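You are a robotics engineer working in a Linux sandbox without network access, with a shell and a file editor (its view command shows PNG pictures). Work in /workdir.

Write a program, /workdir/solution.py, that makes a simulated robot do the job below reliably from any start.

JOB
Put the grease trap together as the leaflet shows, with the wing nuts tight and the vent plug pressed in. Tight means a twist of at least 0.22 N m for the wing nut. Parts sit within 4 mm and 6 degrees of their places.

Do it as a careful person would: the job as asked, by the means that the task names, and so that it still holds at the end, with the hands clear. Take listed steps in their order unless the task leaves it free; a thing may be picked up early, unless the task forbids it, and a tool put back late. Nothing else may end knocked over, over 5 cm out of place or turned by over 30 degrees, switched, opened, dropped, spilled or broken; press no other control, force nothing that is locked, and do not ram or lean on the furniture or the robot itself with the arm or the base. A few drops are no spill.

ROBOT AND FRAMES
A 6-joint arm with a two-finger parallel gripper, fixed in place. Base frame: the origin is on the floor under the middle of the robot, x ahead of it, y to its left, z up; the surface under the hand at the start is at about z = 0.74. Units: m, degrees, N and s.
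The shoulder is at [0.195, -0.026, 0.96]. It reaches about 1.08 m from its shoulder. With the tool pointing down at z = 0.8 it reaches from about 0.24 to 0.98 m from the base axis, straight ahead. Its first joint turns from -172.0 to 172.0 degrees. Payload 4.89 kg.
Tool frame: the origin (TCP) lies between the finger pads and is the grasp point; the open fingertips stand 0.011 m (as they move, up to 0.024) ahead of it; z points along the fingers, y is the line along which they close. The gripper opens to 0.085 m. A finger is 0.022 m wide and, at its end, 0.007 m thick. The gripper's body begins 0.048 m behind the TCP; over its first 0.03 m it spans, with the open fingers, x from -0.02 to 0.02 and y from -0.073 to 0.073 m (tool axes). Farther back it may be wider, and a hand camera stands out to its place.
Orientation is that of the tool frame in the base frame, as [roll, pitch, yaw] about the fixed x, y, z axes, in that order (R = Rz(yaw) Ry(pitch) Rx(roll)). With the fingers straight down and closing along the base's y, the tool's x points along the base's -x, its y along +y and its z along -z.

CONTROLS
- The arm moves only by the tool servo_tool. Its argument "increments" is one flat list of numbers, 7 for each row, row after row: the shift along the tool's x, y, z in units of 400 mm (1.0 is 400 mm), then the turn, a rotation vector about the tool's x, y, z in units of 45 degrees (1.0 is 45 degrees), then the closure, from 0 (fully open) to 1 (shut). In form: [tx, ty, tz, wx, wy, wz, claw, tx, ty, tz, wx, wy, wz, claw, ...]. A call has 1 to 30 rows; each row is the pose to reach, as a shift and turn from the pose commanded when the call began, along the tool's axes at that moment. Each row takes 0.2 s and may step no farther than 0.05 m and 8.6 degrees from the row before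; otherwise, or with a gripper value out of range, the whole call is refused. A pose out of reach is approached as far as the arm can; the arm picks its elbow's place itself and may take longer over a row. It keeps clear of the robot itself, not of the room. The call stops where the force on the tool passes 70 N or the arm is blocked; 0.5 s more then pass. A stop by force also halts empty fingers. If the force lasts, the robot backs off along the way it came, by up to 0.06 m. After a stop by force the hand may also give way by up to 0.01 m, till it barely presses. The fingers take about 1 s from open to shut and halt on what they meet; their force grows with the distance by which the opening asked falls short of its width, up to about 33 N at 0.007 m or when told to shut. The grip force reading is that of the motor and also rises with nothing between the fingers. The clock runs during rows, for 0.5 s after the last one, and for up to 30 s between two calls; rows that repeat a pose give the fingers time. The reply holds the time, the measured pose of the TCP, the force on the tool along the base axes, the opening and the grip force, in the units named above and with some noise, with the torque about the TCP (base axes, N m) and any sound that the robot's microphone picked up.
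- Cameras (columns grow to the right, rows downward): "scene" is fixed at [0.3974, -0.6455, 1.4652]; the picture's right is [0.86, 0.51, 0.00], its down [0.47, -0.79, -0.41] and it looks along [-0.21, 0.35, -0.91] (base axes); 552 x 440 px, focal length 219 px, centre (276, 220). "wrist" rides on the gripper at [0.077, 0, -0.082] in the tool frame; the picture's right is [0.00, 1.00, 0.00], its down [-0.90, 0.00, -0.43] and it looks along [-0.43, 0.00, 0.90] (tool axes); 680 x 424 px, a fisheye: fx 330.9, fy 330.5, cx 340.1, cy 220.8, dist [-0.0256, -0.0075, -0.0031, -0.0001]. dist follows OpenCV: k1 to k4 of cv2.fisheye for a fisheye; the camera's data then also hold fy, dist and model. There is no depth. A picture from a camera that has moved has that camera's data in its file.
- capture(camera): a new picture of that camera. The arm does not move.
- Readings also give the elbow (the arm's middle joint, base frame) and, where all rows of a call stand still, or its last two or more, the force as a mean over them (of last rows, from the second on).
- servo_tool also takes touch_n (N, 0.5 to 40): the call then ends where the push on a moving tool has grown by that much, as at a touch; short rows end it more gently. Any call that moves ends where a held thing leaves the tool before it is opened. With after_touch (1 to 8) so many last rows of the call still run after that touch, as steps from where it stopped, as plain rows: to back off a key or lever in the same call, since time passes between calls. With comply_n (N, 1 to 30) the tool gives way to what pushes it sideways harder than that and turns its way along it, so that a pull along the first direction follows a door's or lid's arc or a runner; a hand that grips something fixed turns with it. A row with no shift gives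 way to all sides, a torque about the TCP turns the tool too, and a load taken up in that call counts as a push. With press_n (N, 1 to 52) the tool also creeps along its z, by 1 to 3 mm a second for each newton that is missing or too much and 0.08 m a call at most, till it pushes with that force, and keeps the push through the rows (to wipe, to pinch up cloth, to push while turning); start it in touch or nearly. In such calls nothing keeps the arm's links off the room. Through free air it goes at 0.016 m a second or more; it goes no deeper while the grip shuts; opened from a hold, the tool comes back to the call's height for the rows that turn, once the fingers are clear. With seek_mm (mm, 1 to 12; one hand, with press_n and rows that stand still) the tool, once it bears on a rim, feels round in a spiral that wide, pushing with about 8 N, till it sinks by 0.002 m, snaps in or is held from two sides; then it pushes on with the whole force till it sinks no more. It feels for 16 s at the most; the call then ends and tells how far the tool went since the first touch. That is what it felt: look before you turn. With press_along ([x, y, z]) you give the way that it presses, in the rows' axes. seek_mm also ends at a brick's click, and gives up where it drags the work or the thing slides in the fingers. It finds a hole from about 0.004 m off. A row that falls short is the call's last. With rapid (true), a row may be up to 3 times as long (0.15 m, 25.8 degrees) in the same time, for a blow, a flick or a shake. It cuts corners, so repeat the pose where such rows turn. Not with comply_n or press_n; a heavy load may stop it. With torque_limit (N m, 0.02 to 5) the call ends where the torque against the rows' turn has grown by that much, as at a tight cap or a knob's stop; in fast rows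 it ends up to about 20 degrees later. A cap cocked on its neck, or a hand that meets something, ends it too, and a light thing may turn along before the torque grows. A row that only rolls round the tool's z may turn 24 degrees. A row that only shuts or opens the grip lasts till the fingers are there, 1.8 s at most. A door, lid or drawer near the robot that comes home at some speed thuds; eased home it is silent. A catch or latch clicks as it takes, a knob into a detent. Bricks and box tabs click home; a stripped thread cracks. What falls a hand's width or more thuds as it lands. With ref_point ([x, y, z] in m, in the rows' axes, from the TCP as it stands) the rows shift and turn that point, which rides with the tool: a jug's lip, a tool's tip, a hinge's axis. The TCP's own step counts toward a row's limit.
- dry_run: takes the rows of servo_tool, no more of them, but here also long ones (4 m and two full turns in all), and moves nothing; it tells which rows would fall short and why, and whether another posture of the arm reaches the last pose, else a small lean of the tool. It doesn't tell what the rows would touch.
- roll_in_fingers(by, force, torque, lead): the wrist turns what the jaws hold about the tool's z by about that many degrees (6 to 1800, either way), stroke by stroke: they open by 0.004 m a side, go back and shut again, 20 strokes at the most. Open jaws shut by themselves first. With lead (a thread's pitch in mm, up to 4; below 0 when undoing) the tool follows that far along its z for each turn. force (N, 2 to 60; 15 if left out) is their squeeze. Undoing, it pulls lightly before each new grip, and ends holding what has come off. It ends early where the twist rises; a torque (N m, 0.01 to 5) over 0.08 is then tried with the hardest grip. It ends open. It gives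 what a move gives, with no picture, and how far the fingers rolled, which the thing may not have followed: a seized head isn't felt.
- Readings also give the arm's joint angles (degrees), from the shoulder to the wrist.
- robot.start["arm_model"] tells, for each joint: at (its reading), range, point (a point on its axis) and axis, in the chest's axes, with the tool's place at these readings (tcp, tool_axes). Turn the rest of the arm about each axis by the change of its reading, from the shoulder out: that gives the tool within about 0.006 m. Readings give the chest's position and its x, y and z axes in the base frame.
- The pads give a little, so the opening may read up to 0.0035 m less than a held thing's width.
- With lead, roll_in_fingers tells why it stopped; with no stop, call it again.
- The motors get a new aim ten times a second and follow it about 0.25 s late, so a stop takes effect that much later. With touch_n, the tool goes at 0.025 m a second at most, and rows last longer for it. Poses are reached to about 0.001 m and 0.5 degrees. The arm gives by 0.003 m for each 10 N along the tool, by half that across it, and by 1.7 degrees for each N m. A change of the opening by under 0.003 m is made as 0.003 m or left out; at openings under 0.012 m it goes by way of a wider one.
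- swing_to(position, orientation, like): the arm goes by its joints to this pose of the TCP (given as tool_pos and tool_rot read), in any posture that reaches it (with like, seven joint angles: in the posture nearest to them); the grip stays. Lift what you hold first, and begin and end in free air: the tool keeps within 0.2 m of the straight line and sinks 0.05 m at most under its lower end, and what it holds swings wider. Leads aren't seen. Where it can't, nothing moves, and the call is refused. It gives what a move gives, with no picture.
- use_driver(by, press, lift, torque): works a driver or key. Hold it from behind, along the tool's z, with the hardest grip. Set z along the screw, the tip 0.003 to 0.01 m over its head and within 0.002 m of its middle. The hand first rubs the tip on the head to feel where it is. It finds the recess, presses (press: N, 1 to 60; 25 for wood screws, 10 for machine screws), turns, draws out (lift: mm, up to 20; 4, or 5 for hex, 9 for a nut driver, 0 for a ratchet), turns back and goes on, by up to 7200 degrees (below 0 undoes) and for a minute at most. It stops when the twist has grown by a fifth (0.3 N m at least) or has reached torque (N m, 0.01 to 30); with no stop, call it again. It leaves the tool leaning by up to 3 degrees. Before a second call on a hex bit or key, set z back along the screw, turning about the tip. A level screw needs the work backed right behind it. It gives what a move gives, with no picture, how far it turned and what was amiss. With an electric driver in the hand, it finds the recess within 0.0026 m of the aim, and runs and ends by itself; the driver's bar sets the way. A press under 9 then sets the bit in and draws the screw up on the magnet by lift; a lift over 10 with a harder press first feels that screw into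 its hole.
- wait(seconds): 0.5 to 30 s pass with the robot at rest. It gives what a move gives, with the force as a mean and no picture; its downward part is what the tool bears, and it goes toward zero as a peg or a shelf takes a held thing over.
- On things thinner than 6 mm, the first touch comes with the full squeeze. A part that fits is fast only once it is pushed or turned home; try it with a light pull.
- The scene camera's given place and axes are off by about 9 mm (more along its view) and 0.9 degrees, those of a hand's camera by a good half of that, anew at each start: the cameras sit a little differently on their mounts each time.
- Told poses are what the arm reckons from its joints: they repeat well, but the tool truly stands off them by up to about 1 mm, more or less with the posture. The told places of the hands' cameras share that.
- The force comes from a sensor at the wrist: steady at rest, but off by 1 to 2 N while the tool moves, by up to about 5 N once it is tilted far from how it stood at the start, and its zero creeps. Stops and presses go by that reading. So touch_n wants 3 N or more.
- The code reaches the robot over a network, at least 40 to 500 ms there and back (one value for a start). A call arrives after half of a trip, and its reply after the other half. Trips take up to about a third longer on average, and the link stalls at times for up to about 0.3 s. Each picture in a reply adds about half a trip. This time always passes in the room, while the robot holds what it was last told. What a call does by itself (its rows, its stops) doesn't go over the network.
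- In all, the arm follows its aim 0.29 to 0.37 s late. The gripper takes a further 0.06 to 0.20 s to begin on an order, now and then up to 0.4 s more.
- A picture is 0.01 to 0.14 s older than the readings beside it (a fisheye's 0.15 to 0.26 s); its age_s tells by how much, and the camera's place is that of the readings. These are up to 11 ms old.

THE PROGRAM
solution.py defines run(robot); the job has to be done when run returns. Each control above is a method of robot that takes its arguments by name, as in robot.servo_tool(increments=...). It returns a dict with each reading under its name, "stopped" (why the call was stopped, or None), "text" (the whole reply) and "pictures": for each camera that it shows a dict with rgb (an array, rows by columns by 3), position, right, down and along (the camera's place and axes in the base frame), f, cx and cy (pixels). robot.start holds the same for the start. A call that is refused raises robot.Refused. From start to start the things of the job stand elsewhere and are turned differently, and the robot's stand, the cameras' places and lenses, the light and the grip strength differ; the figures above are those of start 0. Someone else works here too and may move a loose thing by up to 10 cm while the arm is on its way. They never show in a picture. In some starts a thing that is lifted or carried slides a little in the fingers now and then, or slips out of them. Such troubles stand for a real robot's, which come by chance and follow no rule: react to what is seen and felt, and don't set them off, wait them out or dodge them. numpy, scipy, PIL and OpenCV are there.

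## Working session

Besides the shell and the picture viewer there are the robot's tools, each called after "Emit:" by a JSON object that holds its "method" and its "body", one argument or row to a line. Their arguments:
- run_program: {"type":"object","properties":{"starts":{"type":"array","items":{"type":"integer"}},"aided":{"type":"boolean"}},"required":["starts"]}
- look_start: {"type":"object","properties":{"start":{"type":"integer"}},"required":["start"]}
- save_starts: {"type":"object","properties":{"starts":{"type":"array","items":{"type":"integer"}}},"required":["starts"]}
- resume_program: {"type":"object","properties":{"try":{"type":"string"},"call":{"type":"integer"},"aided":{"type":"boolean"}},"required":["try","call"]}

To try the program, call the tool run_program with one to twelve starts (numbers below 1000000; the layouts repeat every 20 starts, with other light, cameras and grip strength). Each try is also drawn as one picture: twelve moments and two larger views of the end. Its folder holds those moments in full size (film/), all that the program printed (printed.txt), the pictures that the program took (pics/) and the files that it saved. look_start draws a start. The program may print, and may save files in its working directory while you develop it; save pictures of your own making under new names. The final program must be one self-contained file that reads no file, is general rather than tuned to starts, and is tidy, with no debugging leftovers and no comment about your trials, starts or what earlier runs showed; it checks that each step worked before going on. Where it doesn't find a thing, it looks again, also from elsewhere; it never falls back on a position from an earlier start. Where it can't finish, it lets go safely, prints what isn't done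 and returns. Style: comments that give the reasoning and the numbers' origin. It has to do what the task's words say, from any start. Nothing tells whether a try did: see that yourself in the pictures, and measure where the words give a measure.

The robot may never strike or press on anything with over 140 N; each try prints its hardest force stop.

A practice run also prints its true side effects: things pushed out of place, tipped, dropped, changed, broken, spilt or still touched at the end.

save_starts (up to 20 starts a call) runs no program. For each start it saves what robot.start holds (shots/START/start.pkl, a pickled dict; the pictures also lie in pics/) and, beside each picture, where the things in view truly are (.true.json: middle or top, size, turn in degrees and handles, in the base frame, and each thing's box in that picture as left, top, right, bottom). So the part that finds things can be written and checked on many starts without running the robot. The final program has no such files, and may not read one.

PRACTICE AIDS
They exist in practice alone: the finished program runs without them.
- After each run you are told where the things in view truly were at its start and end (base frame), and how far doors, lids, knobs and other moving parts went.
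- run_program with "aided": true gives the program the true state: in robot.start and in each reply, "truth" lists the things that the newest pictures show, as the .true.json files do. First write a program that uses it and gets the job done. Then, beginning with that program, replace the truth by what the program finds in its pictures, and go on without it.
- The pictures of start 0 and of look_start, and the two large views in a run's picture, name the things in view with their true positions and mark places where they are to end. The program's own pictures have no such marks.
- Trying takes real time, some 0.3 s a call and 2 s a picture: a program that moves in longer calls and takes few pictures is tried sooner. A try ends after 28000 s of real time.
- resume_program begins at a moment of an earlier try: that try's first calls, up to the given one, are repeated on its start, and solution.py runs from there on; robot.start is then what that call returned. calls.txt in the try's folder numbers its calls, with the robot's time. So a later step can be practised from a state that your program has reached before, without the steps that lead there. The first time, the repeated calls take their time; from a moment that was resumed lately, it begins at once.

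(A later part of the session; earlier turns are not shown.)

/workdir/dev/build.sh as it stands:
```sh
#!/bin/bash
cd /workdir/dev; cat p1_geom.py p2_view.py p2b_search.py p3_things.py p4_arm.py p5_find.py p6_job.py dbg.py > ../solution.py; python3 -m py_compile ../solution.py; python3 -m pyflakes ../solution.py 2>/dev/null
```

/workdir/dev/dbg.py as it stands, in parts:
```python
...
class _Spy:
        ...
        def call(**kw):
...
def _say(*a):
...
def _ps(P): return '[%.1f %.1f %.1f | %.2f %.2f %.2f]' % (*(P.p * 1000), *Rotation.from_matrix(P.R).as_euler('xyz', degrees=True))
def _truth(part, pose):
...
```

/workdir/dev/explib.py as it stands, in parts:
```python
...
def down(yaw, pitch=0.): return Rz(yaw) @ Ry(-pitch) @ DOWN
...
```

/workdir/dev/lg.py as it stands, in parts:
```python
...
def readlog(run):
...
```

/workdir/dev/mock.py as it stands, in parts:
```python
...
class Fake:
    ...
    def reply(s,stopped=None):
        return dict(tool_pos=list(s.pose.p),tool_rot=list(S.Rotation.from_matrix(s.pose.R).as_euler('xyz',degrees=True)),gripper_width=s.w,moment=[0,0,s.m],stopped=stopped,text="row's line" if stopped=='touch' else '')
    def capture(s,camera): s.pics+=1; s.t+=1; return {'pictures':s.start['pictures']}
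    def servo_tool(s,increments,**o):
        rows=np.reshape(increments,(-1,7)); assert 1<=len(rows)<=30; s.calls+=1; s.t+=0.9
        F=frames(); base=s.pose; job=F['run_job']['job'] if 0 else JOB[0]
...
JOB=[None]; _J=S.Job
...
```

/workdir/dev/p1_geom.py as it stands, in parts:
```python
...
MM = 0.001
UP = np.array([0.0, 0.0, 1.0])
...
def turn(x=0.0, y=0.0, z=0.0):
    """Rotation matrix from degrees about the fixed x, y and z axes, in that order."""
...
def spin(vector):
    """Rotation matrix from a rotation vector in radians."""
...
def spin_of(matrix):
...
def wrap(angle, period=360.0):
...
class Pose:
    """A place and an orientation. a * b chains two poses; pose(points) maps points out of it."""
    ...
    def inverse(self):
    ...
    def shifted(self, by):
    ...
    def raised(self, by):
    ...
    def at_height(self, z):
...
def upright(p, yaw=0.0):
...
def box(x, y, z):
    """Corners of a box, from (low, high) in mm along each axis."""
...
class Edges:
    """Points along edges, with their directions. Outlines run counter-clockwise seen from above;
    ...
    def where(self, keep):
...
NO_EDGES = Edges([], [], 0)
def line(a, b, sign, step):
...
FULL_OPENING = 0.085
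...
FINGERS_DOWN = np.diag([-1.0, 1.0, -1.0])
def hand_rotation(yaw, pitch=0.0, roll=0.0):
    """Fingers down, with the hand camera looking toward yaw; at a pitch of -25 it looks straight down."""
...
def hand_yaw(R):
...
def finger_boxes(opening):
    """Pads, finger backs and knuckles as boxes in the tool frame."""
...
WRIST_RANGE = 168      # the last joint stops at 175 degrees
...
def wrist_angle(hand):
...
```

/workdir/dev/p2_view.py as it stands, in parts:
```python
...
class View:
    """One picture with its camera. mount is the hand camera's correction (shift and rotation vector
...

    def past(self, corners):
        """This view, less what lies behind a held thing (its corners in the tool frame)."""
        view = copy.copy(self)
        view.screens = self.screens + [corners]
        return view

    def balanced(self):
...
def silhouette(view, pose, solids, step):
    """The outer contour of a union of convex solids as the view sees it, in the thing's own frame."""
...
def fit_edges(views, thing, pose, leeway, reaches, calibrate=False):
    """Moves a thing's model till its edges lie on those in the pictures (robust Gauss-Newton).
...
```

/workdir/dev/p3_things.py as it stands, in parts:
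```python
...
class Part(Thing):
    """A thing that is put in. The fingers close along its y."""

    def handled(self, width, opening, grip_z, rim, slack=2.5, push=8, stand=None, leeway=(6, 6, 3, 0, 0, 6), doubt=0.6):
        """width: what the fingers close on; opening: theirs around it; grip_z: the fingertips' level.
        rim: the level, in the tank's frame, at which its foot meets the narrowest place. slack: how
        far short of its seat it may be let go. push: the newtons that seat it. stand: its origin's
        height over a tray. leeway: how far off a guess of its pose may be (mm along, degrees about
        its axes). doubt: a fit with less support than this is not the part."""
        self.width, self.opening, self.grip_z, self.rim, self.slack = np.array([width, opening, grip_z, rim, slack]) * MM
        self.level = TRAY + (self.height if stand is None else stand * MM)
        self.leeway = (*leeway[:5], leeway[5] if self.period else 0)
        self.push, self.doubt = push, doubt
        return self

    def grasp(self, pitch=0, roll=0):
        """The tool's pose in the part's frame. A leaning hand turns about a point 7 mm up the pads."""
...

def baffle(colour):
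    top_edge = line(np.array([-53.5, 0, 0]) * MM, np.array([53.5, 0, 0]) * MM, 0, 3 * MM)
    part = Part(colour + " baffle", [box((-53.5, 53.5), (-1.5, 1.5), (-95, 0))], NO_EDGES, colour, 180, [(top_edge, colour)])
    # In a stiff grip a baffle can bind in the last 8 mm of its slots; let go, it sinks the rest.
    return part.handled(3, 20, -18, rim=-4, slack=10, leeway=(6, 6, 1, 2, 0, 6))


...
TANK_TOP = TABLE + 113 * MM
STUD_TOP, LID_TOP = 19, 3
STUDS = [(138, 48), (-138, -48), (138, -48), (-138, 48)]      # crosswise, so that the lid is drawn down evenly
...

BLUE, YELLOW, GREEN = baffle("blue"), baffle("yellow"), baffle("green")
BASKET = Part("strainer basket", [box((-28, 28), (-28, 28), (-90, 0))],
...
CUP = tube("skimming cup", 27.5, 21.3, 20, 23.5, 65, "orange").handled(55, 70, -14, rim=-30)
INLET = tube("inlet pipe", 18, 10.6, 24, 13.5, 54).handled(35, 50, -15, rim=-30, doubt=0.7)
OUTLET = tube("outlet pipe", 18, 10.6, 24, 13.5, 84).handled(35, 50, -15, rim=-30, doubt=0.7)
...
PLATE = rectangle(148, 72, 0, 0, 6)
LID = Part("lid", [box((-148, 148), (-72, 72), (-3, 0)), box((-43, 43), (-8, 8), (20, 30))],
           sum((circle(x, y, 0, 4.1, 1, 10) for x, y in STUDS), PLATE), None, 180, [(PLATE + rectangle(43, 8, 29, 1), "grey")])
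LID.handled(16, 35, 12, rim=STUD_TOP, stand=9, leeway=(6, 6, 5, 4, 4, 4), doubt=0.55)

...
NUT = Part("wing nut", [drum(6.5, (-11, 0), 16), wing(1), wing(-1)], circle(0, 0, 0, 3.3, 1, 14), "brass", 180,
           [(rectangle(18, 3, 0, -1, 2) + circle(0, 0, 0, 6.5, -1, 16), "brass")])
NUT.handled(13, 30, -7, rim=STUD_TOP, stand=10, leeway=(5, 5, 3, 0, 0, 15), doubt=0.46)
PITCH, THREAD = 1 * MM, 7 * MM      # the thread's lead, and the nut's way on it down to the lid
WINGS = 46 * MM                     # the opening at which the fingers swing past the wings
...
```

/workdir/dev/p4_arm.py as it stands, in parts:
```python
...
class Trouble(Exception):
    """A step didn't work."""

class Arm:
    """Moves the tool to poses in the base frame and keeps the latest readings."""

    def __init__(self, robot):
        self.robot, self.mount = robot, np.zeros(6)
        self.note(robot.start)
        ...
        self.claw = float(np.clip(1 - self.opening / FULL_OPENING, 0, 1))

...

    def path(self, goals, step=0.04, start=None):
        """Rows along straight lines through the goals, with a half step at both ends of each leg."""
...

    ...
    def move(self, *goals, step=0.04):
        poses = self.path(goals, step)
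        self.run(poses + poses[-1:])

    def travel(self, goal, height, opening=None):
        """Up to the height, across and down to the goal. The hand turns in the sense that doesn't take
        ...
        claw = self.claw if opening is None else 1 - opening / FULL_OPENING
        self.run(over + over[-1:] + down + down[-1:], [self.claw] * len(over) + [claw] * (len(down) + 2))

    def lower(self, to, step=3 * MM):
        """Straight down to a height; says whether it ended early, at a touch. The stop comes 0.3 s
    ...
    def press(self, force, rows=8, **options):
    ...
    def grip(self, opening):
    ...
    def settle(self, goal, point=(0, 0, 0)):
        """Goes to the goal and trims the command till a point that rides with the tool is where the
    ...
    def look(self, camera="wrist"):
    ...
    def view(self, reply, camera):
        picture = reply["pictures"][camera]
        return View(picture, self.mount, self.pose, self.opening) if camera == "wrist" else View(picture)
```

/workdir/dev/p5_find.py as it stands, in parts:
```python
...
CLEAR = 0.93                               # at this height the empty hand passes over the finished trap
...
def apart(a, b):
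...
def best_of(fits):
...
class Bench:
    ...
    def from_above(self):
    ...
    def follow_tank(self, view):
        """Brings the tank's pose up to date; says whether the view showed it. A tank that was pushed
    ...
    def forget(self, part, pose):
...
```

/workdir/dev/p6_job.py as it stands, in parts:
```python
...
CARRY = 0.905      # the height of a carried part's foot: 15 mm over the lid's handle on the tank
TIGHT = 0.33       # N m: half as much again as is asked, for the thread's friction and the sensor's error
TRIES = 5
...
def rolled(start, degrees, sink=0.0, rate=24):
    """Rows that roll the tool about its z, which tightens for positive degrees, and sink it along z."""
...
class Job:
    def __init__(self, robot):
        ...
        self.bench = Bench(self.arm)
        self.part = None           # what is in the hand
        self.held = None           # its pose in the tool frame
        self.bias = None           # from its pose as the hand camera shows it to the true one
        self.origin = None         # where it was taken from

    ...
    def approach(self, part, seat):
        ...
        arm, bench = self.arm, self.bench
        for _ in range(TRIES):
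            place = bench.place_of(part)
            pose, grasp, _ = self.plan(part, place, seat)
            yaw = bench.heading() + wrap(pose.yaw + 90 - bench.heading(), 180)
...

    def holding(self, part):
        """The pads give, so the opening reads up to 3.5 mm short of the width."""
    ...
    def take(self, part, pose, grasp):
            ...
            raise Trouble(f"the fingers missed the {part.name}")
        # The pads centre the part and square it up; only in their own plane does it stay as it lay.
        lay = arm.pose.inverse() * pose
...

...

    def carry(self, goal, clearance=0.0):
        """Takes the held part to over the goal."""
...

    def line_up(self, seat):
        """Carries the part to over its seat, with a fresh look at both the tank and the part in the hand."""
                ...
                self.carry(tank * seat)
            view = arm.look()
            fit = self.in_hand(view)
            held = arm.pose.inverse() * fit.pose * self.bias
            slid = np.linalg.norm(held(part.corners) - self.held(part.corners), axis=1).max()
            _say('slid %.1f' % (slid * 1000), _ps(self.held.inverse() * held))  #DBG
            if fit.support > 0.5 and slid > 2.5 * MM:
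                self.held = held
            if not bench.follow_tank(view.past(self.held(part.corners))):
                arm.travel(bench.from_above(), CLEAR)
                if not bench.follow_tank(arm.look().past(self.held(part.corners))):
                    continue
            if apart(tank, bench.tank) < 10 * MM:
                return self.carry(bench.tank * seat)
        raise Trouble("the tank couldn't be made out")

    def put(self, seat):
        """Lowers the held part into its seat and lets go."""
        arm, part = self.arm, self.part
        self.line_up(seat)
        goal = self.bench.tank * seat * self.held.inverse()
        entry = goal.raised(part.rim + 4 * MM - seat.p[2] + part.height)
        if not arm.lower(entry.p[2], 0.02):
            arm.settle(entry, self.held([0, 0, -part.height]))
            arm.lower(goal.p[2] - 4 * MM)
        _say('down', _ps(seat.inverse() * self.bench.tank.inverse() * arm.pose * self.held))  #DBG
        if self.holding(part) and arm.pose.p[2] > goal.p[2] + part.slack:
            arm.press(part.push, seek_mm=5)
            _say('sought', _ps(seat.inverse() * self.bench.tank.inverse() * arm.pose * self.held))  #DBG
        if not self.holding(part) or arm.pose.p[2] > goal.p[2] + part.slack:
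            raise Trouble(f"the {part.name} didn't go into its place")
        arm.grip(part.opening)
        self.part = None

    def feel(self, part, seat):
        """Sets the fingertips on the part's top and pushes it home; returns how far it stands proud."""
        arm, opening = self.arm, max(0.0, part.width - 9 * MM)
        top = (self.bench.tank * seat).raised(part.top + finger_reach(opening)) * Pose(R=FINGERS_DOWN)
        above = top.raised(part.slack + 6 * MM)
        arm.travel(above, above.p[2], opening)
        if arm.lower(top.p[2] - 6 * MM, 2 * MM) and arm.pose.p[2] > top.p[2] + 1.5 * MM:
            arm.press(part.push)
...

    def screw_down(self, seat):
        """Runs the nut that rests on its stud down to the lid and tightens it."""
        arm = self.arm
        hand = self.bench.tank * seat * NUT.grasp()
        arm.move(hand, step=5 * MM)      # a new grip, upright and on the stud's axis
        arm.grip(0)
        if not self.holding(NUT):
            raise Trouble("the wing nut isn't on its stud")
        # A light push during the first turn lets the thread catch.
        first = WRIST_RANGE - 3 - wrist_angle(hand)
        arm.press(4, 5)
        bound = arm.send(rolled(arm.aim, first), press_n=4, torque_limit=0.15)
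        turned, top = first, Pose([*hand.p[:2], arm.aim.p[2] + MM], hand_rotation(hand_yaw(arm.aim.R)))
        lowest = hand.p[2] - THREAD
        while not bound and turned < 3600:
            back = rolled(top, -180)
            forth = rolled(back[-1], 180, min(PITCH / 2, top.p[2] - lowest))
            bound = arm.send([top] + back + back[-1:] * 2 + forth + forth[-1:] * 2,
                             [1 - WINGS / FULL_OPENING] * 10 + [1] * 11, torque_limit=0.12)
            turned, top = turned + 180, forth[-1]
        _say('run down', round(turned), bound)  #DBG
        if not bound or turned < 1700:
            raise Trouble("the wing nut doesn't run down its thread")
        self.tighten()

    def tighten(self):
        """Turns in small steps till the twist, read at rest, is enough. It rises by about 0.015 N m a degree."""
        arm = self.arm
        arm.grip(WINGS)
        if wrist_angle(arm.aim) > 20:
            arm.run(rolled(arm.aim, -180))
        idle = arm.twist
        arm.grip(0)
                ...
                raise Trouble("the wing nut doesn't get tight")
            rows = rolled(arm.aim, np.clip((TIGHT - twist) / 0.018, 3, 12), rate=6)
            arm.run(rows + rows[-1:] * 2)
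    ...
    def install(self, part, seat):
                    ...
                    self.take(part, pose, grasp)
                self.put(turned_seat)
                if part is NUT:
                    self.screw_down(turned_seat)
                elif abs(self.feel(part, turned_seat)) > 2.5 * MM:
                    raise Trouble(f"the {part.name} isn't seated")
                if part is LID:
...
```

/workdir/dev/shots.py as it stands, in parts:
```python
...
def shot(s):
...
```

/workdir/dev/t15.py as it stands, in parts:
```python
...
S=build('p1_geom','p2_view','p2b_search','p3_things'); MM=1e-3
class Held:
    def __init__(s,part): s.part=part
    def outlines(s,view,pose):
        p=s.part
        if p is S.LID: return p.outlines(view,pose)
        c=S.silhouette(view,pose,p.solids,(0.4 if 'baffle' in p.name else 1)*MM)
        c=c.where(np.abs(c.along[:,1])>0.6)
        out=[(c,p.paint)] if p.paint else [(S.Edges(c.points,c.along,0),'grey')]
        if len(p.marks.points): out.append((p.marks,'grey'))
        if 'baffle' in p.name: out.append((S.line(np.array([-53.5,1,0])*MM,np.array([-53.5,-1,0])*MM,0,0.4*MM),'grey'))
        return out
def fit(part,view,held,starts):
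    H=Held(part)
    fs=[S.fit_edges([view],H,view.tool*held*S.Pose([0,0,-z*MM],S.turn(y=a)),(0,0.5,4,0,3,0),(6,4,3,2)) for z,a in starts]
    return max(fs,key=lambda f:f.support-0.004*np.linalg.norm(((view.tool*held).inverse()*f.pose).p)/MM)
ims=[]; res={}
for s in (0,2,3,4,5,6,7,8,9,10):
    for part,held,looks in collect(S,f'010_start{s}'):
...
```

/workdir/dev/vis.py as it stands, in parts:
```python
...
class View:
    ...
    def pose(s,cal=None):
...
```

```bash
cd /workdir/dev; python3 - <<'E'
s=open('p4_arm.py').read()
a=s.index('class Arm:'); b=s.index('    def path(')
s=s[:a]+'''def spread(mm, degrees):
    """The covariance of a pose's shift and turn."""
    return np.diag(np.r_[np.broadcast_to(mm, 3) * MM, np.radians([degrees] * 3)] ** 2)


class Arm:
    """Moves the tool to poses in the base frame and keeps the latest readings."""

    def __init__(self, robot):
        self.robot, self.mount = robot, np.zeros(6)
        self.note(robot.start)
        self.lens = self.pose.inverse() * View(robot.start["pictures"]["wrist"]).told
        # Rows count from the commanded pose. That isn't told, so it is estimated; doubt is its covariance.
        self.aim, self.doubt = self.pose, spread(0.5, 0.2)
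        self.claw = float(np.clip(1 - self.opening / FULL_OPENING, 0, 1))

    def note(self, reply):
        self.reply = reply
        self.pose = Pose(reply["tool_pos"], turn(*reply["tool_rot"]))
        self.opening = reply["gripper_width"]
        self.twist = reply["moment"][2]

    def send(self, poses, claws=None, **options):
        """Runs through the poses, 30 rows a call. Returns why it stopped early, or None."""
        claws = claws or [self.claw] * len(poses)
        for first in range(0, len(poses), 30):
            start, rows = self.aim, []
            for pose, self.claw in zip(poses[first:first + 30], claws[first:]):
                step = start.inverse() * pose
                rows += [*step.p / 0.4, *np.degrees(spin_of(step.R)) / 45, self.claw]
            self.note(self.robot.servo_tool(increments=[float(v) for v in rows], **options))
            stopped = self.reply["stopped"]
            if "seek_mm" in options or (stopped and "row's line" not in self.reply["text"]):
                # The command is reset to where the tool was at the stop, which it may have left since.
                self.aim, self.doubt = self.pose, spread(3, 3)
            elif stopped or "press_n" in options:
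                self.aim, self.doubt = pose.at_height(self.pose.p[2]), self.doubt + spread((0.5, 0.5, 3), 0)
            else:
                self.aim = pose
            lever = np.eye(6)      # an error in the turn becomes one in place as the tool travels
            lever[:3, 3:] = np.cross(np.eye(3), self.aim.p - start.p).T
            self.doubt = lever @ self.doubt @ lever.T
            if stopped:
                return stopped
        if not options and len(poses) > 1 and poses[-1] is poses[-2]:
            self.learn()
        return None

    def learn(self):
        """A Kalman step: at rest the tool stands within about 0.6 mm and 0.3 degrees of the command."""
        gain = self.doubt @ np.linalg.inv(self.doubt + spread(0.6, 0.3))
        fix = gain @ np.r_[self.pose.p - self.aim.p, spin_of(self.pose.R @ self.aim.R.T)]
        self.aim = Pose(self.aim.p + fix[:3], spin(fix[3:]) @ self.aim.R)
        self.doubt = self.doubt - gain @ self.doubt

'''+s[b:]
s=s.replace("self.run(poses + poses[-1:])","self.run(poses + poses[-1:] * 2)")
s=s.replace("self.run(over + over[-1:] + down + down[-1:], [self.claw] * len(over) + [claw] * (len(down) + 2))","self.run(over + over[-1:] + down + down[-1:] * 2, [self.claw] * len(over) + [claw] * (len(down) + 3))")
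s=s.replace('''        picture = reply["pictures"][camera]
        return View(picture, self.mount, self.pose, self.opening) if camera == "wrist" else View(picture)
''','''        picture = reply["pictures"][camera]
        if camera != "wrist":
            return View(picture)
        self.pose = View(picture).told * self.lens.inverse()      # the tool may have crept since its last reading
        return View(picture, self.mount, self.pose, self.opening)
''')
open('p4_arm.py','w').write(s)

s=open('p3_things.py').read()
s=s.replace('''def baffle(colour):''','''class Held:
    """A part as the hand camera sees it between the fingers. It can only slide in the pads' plane,
    so of its contour only what runs across that plane is telling."""

    def __init__(self, part):
        self.part = part

    def outlines(self, view, pose):
        part = self.part
        if part is LID:      # its ends lie outside the picture
            return part.outlines(view, pose)
        contour = silhouette(view, pose, part.solids, min(MM, part.width / 8))
        ends = contour.where(np.abs(contour.along[:, 1]) > 0.6)
        return [(ends, part.paint) if part.paint else (Edges(ends.points, ends.along, 0), "grey"), (part.marks, "grey")]


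def baffle(colour):''')
s=s.replace('''    part = Part(colour + " baffle", [box((-53.5, 53.5), (-1.5, 1.5), (-95, 0))], NO_EDGES, colour, 180, [(top_edge, colour)])
    # In a stiff grip a baffle can bind in the last 8 mm of its slots; let go, it sinks the rest.
    return part.handled(3, 20, -18, rim=-4, slack=10, leeway=(6, 6, 1, 2, 0, 6))''','''    corner = line(np.array([-53.5, 1, 0]) * MM, np.array([-53.5, -1, 0]) * MM, 0, 0.4 * MM)
    part = Part(colour + " baffle", [box((-53.5, 53.5), (-1.5, 1.5), (-95, 0))], corner, colour, 180, [(top_edge, colour)])
    return part.handled(3, 20, -21, rim=0, leeway=(6, 6, 1, 2, 0, 6))''')
s=s.replace("rim, slack=2.5, push=8","rim, slack=16, push=8")
s=s.replace("far short of its seat it may be let go.","far from its seat it may seem to be when it is let go.")
s=s.replace(".handled(35, 50, -15, rim=-30, doubt=0.7)",".handled(35, 50, -17, rim=-30, doubt=0.7)")
s=s.replace("box((-43, 43), (-8, 8), (20, 30))","box((-43, 43), (-8, 8), (20, 31))").replace("STUD_TOP, LID_TOP = 19, 3","STUD_TOP, LID_TOP = 19, 3.5")
s=s.replace("rim=STUD_TOP, stand=9,","rim=STUD_TOP, slack=4, stand=9,").replace("rim=STUD_TOP, stand=10,","rim=STUD_TOP, slack=3.5, stand=10,")
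open('p3_things.py','w').write(s)

s=open('p2_view.py').read()
s=s.replace('''    def past(self, corners):
        """This view, less what lies behind a held thing (its corners in the tool frame)."""
        view = copy.copy(self)
        view.screens = self.screens + [corners]
        return view
''','''    def behind(self, screens):
        """This view, less what lies behind these boxes in the tool frame, in place of the fingers."""
        view = copy.copy(self)
        view.screens = screens
        return view
''')
open('p2_view.py','w').write(s)

s=open('p6_job.py').read()
a=s.index("        # The pads centre the part"); b=s.index("    def carry(")
s=s[:a]+'''        view = arm.look()
        # The pads centre the part and square it up; only in their own plane does it stay as it lay.
        lay = arm.pose.inverse() * pose
        pitch = np.degrees(np.arctan2(-lay.R[0, 2], -lay.R[2, 2]))
        self.part, self.origin = part, pose
        self.held = Pose(lay.p * [1, 0, 1], turn(y=pitch) @ FINGERS_DOWN)
        self.gripped = self.in_hand(view, self.held)
        self.bias = self.gripped.pose.inverse() * self.held
        _say('gripped', _ps(self.bias), round(self.gripped.support, 2)); _truth(part, arm.pose * self.held)  #DBG
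        self.bench.forget(part, pose)
        arm.move(arm.aim.raised(20 * MM), step=5 * MM)      # gently out of its holder

    def in_hand(self, view, guess):
        """The held part's pose in the tool frame, as the view shows it. Its weight draws it down between
        the pads, and it may swing there; in a short part that neither shows nor matters."""
        part = self.part
        view = view.behind(finger_boxes(part.width + 4 * MM))      # the camera sees into the gap between the pads
        swing = 3 if max(part.height, part.size) > 40 * MM else 0
        fit = fit_edges([view], Held(part), view.tool * guess, (0, 0.5, 4, 0, swing, 0), (6, 4, 3, 2))
        fit.pose = view.tool.inverse() * fit.pose
        return fit

    def follow_slide(self, view):
        """Brings the held part's pose up to date. The fit at the moment of gripping tells how well the
        model can match, and its error then is taken off."""
        before = self.held * self.bias.inverse()
        fit = self.in_hand(view, before)
        if fit.support < 0.8 * self.gripped.support:
            slides = product(np.arange(0, -self.part.grip_z + self.part.top, 5 * MM), (0, 4, -4, 8, -8))
            other = best_of(self.in_hand(view, before * Pose([0, 0, -down], turn(y=swing))) for down, swing in slides)
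            fit = other if other.support > fit.support + 0.15 else fit
        _say('slide', _ps(self.held.inverse() * fit.pose * self.bias), round(fit.support, 2), fit.count)  #DBG
        if fit.support > 0.6 * self.gripped.support:
            self.held = fit.pose * self.bias
        _truth(self.part, view.tool * self.held)  #DBG

    def tank_shows(self, view):
        return self.bench.follow_tank(view.behind(view.screens + [self.held(self.part.corners)]))

'''+s[b:]
a=s.index("            fit = self.in_hand(view)\n"); b=s.index("            if apart(tank, bench.tank) < 10")
s=s[:a]+'''            self.follow_slide(view)
            if not self.tank_shows(view):
                arm.travel(bench.from_above(), CLEAR)
                if not self.tank_shows(arm.look()):
                    continue
'''+s[b:]
s=s.replace("        self.bias = None           # from its pose as the hand camera shows it to the true one\n","        self.gripped = None        # its fit in the hand when it was gripped\n        self.bias = None           # from that fit's pose to the true one\n")
a=s.index("    def put("); b=s.index("    def feel(")
s=s[:a]+'''    def put(self, seat, again):
        """Lowers the held part into its seat and lets go."""
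        arm, part = self.arm, self.part
        self.line_up(seat)
        goal = self.bench.tank * seat * self.held.inverse()
        entry = goal.raised(part.rim + 4 * MM - seat.p[2] + part.height)
        if not arm.lower(entry.p[2], 0.02):
            arm.settle(entry, self.held([0, 0, -part.height]))
            arm.lower(goal.p[2] - part.slack - 2 * MM)
        _say('down', _ps(seat.inverse() * self.bench.tank.inverse() * arm.pose * self.held))  #DBG
        # Pushing on a baffle that is caught at one end swings it in the fingers, so a new look comes first.
        if self.holding(part) and arm.pose.p[2] > goal.p[2] + part.slack and (again or part not in BAFFLES):
            arm.press(part.push, seek_mm=5)
            _say('sought', _ps(seat.inverse() * self.bench.tank.inverse() * arm.pose * self.held))  #DBG
        if not self.holding(part) or abs(arm.pose.p[2] - goal.p[2]) > part.slack:
            raise Trouble(f"the {part.name} didn't go into its place")
        arm.grip(part.opening)
        self.part = None

'''+s[b:]
s=s.replace("above = top.raised(part.slack + 6 * MM)","above = top.raised(15 * MM)")
a=s.index("    def screw_down("); b=s.index("    def tighten(")
s=s[:a]+'''    def screw_down(self, seat):
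        """Runs the nut that rests on its stud down to the lid, half a turn a stroke."""
        arm = self.arm
        hand = self.bench.tank * seat * NUT.grasp()
        arm.settle(hand)      # a new grip, upright and on the stud's axis
        arm.grip(0)
        if not self.holding(NUT):
            raise Trouble("the wing nut isn't on its stud")
        # A light push during the first turn lets the thread catch.
        arm.press(4, 5)
        turned = WRIST_RANGE - 3 - wrist_angle(arm.aim)
        arm.send(rolled(arm.aim, turned), press_n=4, torque_limit=0.15)
        arm.grip(WINGS)
        whole, hitches = 360 * THREAD / PITCH, 0
        while turned < 1.5 * whole and hitches < 3:
            top = Pose(hand.p - UP * THREAD * min(1, turned / whole), hand_rotation(hand_yaw(arm.aim.R)))
            back = [top] + rolled(top, -180 * (wrist_angle(top) > 180 - WRIST_RANGE))
            sweep = WRIST_RANGE - 3 - wrist_angle(back[-1])
            forth = rolled(back[-1], sweep, PITCH * sweep / 360)
            claws = [1 - WINGS / FULL_OPENING] * (len(back) + 1) + [1] * (len(forth) + 3)
            bound = arm.send(back + back[-1:] * 2 + forth + forth[-1:] * 2, claws, torque_limit=0.12)
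            turned += sweep
            if bound:
                _say('bound', round(turned), bound)  #DBG
                arm.grip(WINGS)
                if turned > 0.7 * whole:      # sooner than that, it can't be the lid
                    return
                hitches += 1
        raise Trouble("the wing nut doesn't run down its thread")

'''+s[b:]
s=s.replace('''        arm.grip(WINGS)
        if wrist_angle(arm.aim) > 20:
            arm.run(rolled(arm.aim, -180))
''','''        if wrist_angle(arm.aim) > 20:
            arm.run(rolled(arm.aim, -180))
''')
s=s.replace("np.clip((TIGHT - twist) / 0.018, 3, 12)","np.clip((TIGHT - twist) / 0.025, 2, 8)").replace("It rises by about 0.015 N m a degree.","It rises by up to 0.025 N m a degree.")
s=s.replace("TIGHT = 0.33 ","TIGHT = 0.32 ")
s=s.replace("                    self.screw_down(turned_seat)\n","                    self.screw_down(turned_seat)\n                    self.tighten()\n")
s=s.replace("        for _ in range(TRIES):\n            try:\n                if not self.part:","        for attempt in range(TRIES):\n            try:\n                if not self.part:").replace("self.put(turned_seat)","self.put(turned_seat, attempt > 0)")
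s=s.replace('''            self.part = None
        arm.send(arm.path(''','''            self.part = None
        if not self.part and arm.claw == 1 and arm.opening > 1.5 * MM:
            arm.grip(min(FULL_OPENING, arm.opening + 15 * MM))
        arm.send(arm.path(''')
open('p6_job.py','w').write(s)
s=open('p3_things.py').read()
s=s.replace('BLUE, YELLOW, GREEN = baffle(','BAFFLES = BLUE, YELLOW, GREEN = baffle(')
open('p3_things.py','w').write(s)
s=open('mock.py').read()
s=s.replace("def capture(s,camera): s.pics+=1; s.t+=1; return {'pictures':s.start['pictures']}","""def capture(s,camera):
        s.pics+=1; s.t+=1; c=s.pose*JOB[0].arm.lens
        return {'pictures':{**s.start['pictures'],'wrist':{**s.start['pictures']['wrist'],'position':c.p,'right':c.R[:,0],'down':c.R[:,1],'along':c.R[:,2]}}}""")
open('mock.py','w').write(s)
E
cat > x1.py <<'E'

_main = run
def run(robot):
    if not [t for t in robot.start['truth'] if 'nut' in t['name'] and abs(t['yaw'] - X1) < 0.5 and t['foot_top_z'][0] < 0.742]: return _main(robot)
    job = Job(robot); arm = job.arm
    def nut(near):
        arm.look(); t = min((t for t in _spy.truth if 'nut' in t['name']), key=lambda t: np.linalg.norm(t['centre'][:2] - near[:2])); return t
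    t = [t for t in robot.start['truth'] if 'nut' in t['name'] and t['foot_top_z'][0] < 0.742][0]
    for off, pitch in [(30, 0), (45, 0), (60, 0), (75, 0), (90, 0), (45, -25), (60, -25), (90, -25), (60, 20), (90, 20)]:
        P = upright([*t['centre'][:2], 0.751], t['yaw'])
        hand = min((P.turned(off + h) * NUT.grasp(pitch) for h in (0, 180)), key=lambda h: abs(wrist_angle(h)))
        arm.travel(hand.raised(0.03), 0.93 if off == 30 else 0.81, 0.05); arm.lower(hand.p[2]); arm.grip(0); w = arm.opening
        arm.move(arm.aim.raised(0.03), step=0.005); arm.move(arm.aim.shifted([0.05, 0, 0.03]), arm.aim)
        u = nut(P.p); _say('EXP', off, pitch, 'w', w, arm.opening, 'rel yaw', wrap(hand_yaw(arm.pose.R) - u['yaw'], 180), 'tilt', u['tilt'], 'off', ((u['centre'] - P.p) @ turn(z=hand_yaw(arm.pose.R)) * 1000).round(0))
        arm.lower(hand.p[2] - 0.002); arm.grip(0.05); arm.move(arm.aim.raised(0.04)); t = nut(P.p); _say('   down', t['centre'], t['tilt'])
E
python3 - <<'E'
from shots import *
for n in (17,):
    st,T=shot(n); y=[t['yaw'] for t in T if 'nut' in t['name'] and t['foot_top_z'][0]<0.742]; print(y)
    open('/workdir/dev/x1.py','a').write(f'X1 = {y[0]}\n')
for n in range(20): print([t['yaw'] for t in shot(n)[1] if 'nut' in t['name'] and t['foot_top_z'][0]<0.742],end='')
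E
python3 mock.py 0 1 | cut -c1-300; cat p1_geom.py p2_view.py p2b_search.py p3_things.py p4_arm.py p5_find.py p6_job.py x1.py dbg.py > ../solution.py
cat > moved.py <<'E'
import sys,glob,numpy as np
from lg import *
for d in sorted(glob.glob(f'/workdir/runs/{sys.argv[1]}*')):
    log=readlog(d); last={}; tool=None; out=[]
    for n,(name,kw,r) in enumerate(log):
        if 'tool_pos' in r: tool=np.array(r['tool_pos']); w=r['gripper_width']
        for t in r.get('truth') or []:
            k=t['name']; c=np.array(t['centre'])
            if 'nut' in k or 'tray' in k:
                seen=last.setdefault(k,[])
                if n>14 and c[2]<0.76 and all(np.linalg.norm(c-s)>0.012 for s in seen): out.append((n,k,list(t['centre'])))
                seen.append(c); continue
            if k in last and np.linalg.norm(c-last[k][0])>0.008 and np.linalg.norm(c[:2]-tool[:2])>0.02 and not last[k][1]: out.append((n,k,((c-last[k][0])*1000).round().tolist()))
            last[k]=(c,np.linalg.norm(c[:2]-tool[:2])<0.03 and tool[2]-c[2]<0.09)
    print(d.split('/')[-1],out[:6])
E
python3 moved.py 010_ | cut -c1-300
```

```text
[65.0]
[45.0][-37.0][83.0][][][-116.0][-144.0][29.0][-143.0][178.0][][73.0][87.0][61.0][45.0][-14.0][78.0][65.0][164.0][8.0]The grease trap is put together.
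0 t 950 calls 296 pics 61 cpu 32 [(('strainer basket', 'put'), 0), (('skimming cup', 'put'), 1), (('inlet pipe', 'put'), -1), (('wing nut', 'put'), 3), (('wing nut', 'screw_down'), 3), (('wing nut',), -1)] []
    ['blue baffle cost 7.6 tilt 10 j6 55', 'inlet pipe cost 33.3 tilt 20 j6 134', 'wing nut cost 14.2 tilt 20 j6 60'] []
010_start0 []
010_start10 []
010_start2 []
010_start3 []
010_start4 []
010_start5 []
010_start6 []
010_start7 []
010_start8 []
010_start9 []
```

```bash
cd /workdir; ls; ls dev runs; wc -l dev/p*.py dev/x1.py dev/dbg.py solution.py; cat dev/build.sh
```

```text
__pycache__
dev
pics
runs
shots
solution.py
start0
v
dev:
G10.pkl
build.sh
cl.py
dbg.py
e1.py
e2.py
e3.py
e4.py
e5.py
e6.py
explib.py
hd.py
lg.py
m0.txt
m1.txt
mock.py
mounts.pkl
moved.py
old
ov.py
p1_geom.py
p2_view.py
p2b_search.py
p3_things.py
p4_arm.py
p5_find.py
p6_job.py
shots.py
show.py
t1.py
t10.py
t11.py
t12.py
t13.py
t14.py
t15.py
t16.py
t2.py
t3.py
t4.py
t5.py
t6.py
t7.py
t8.py
t9.py
vis.py
x1.py

runs:
002_start15
003_start10
004_start10
005_start10
006_start10
007_start10
008_start0
008_start2
008_start3
008_start7
009_start0
009_start17
009_start2
009_start3
009_start7
009_start9
010_start0
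010_start10
010_start2
010_start3
010_start4
010_start5
010_start6
010_start7
010_start8
010_start9
   231 dev/p1_geom.py
   197 dev/p2_view.py
    50 dev/p2b_search.py
   131 dev/p3_things.py
   144 dev/p4_arm.py
   165 dev/p5_find.py
   313 dev/p6_job.py
    16 dev/x1.py
    38 dev/dbg.py
  1285 solution.py
  2570 total
#!/bin/bash
cd /workdir/dev; cat p1_geom.py p2_view.py p2b_search.py p3_things.py p4_arm.py p5_find.py p6_job.py dbg.py > ../solution.py; python3 -m py_compile ../solution.py; python3 -m pyflakes ../solution.py 2>/dev/null
```

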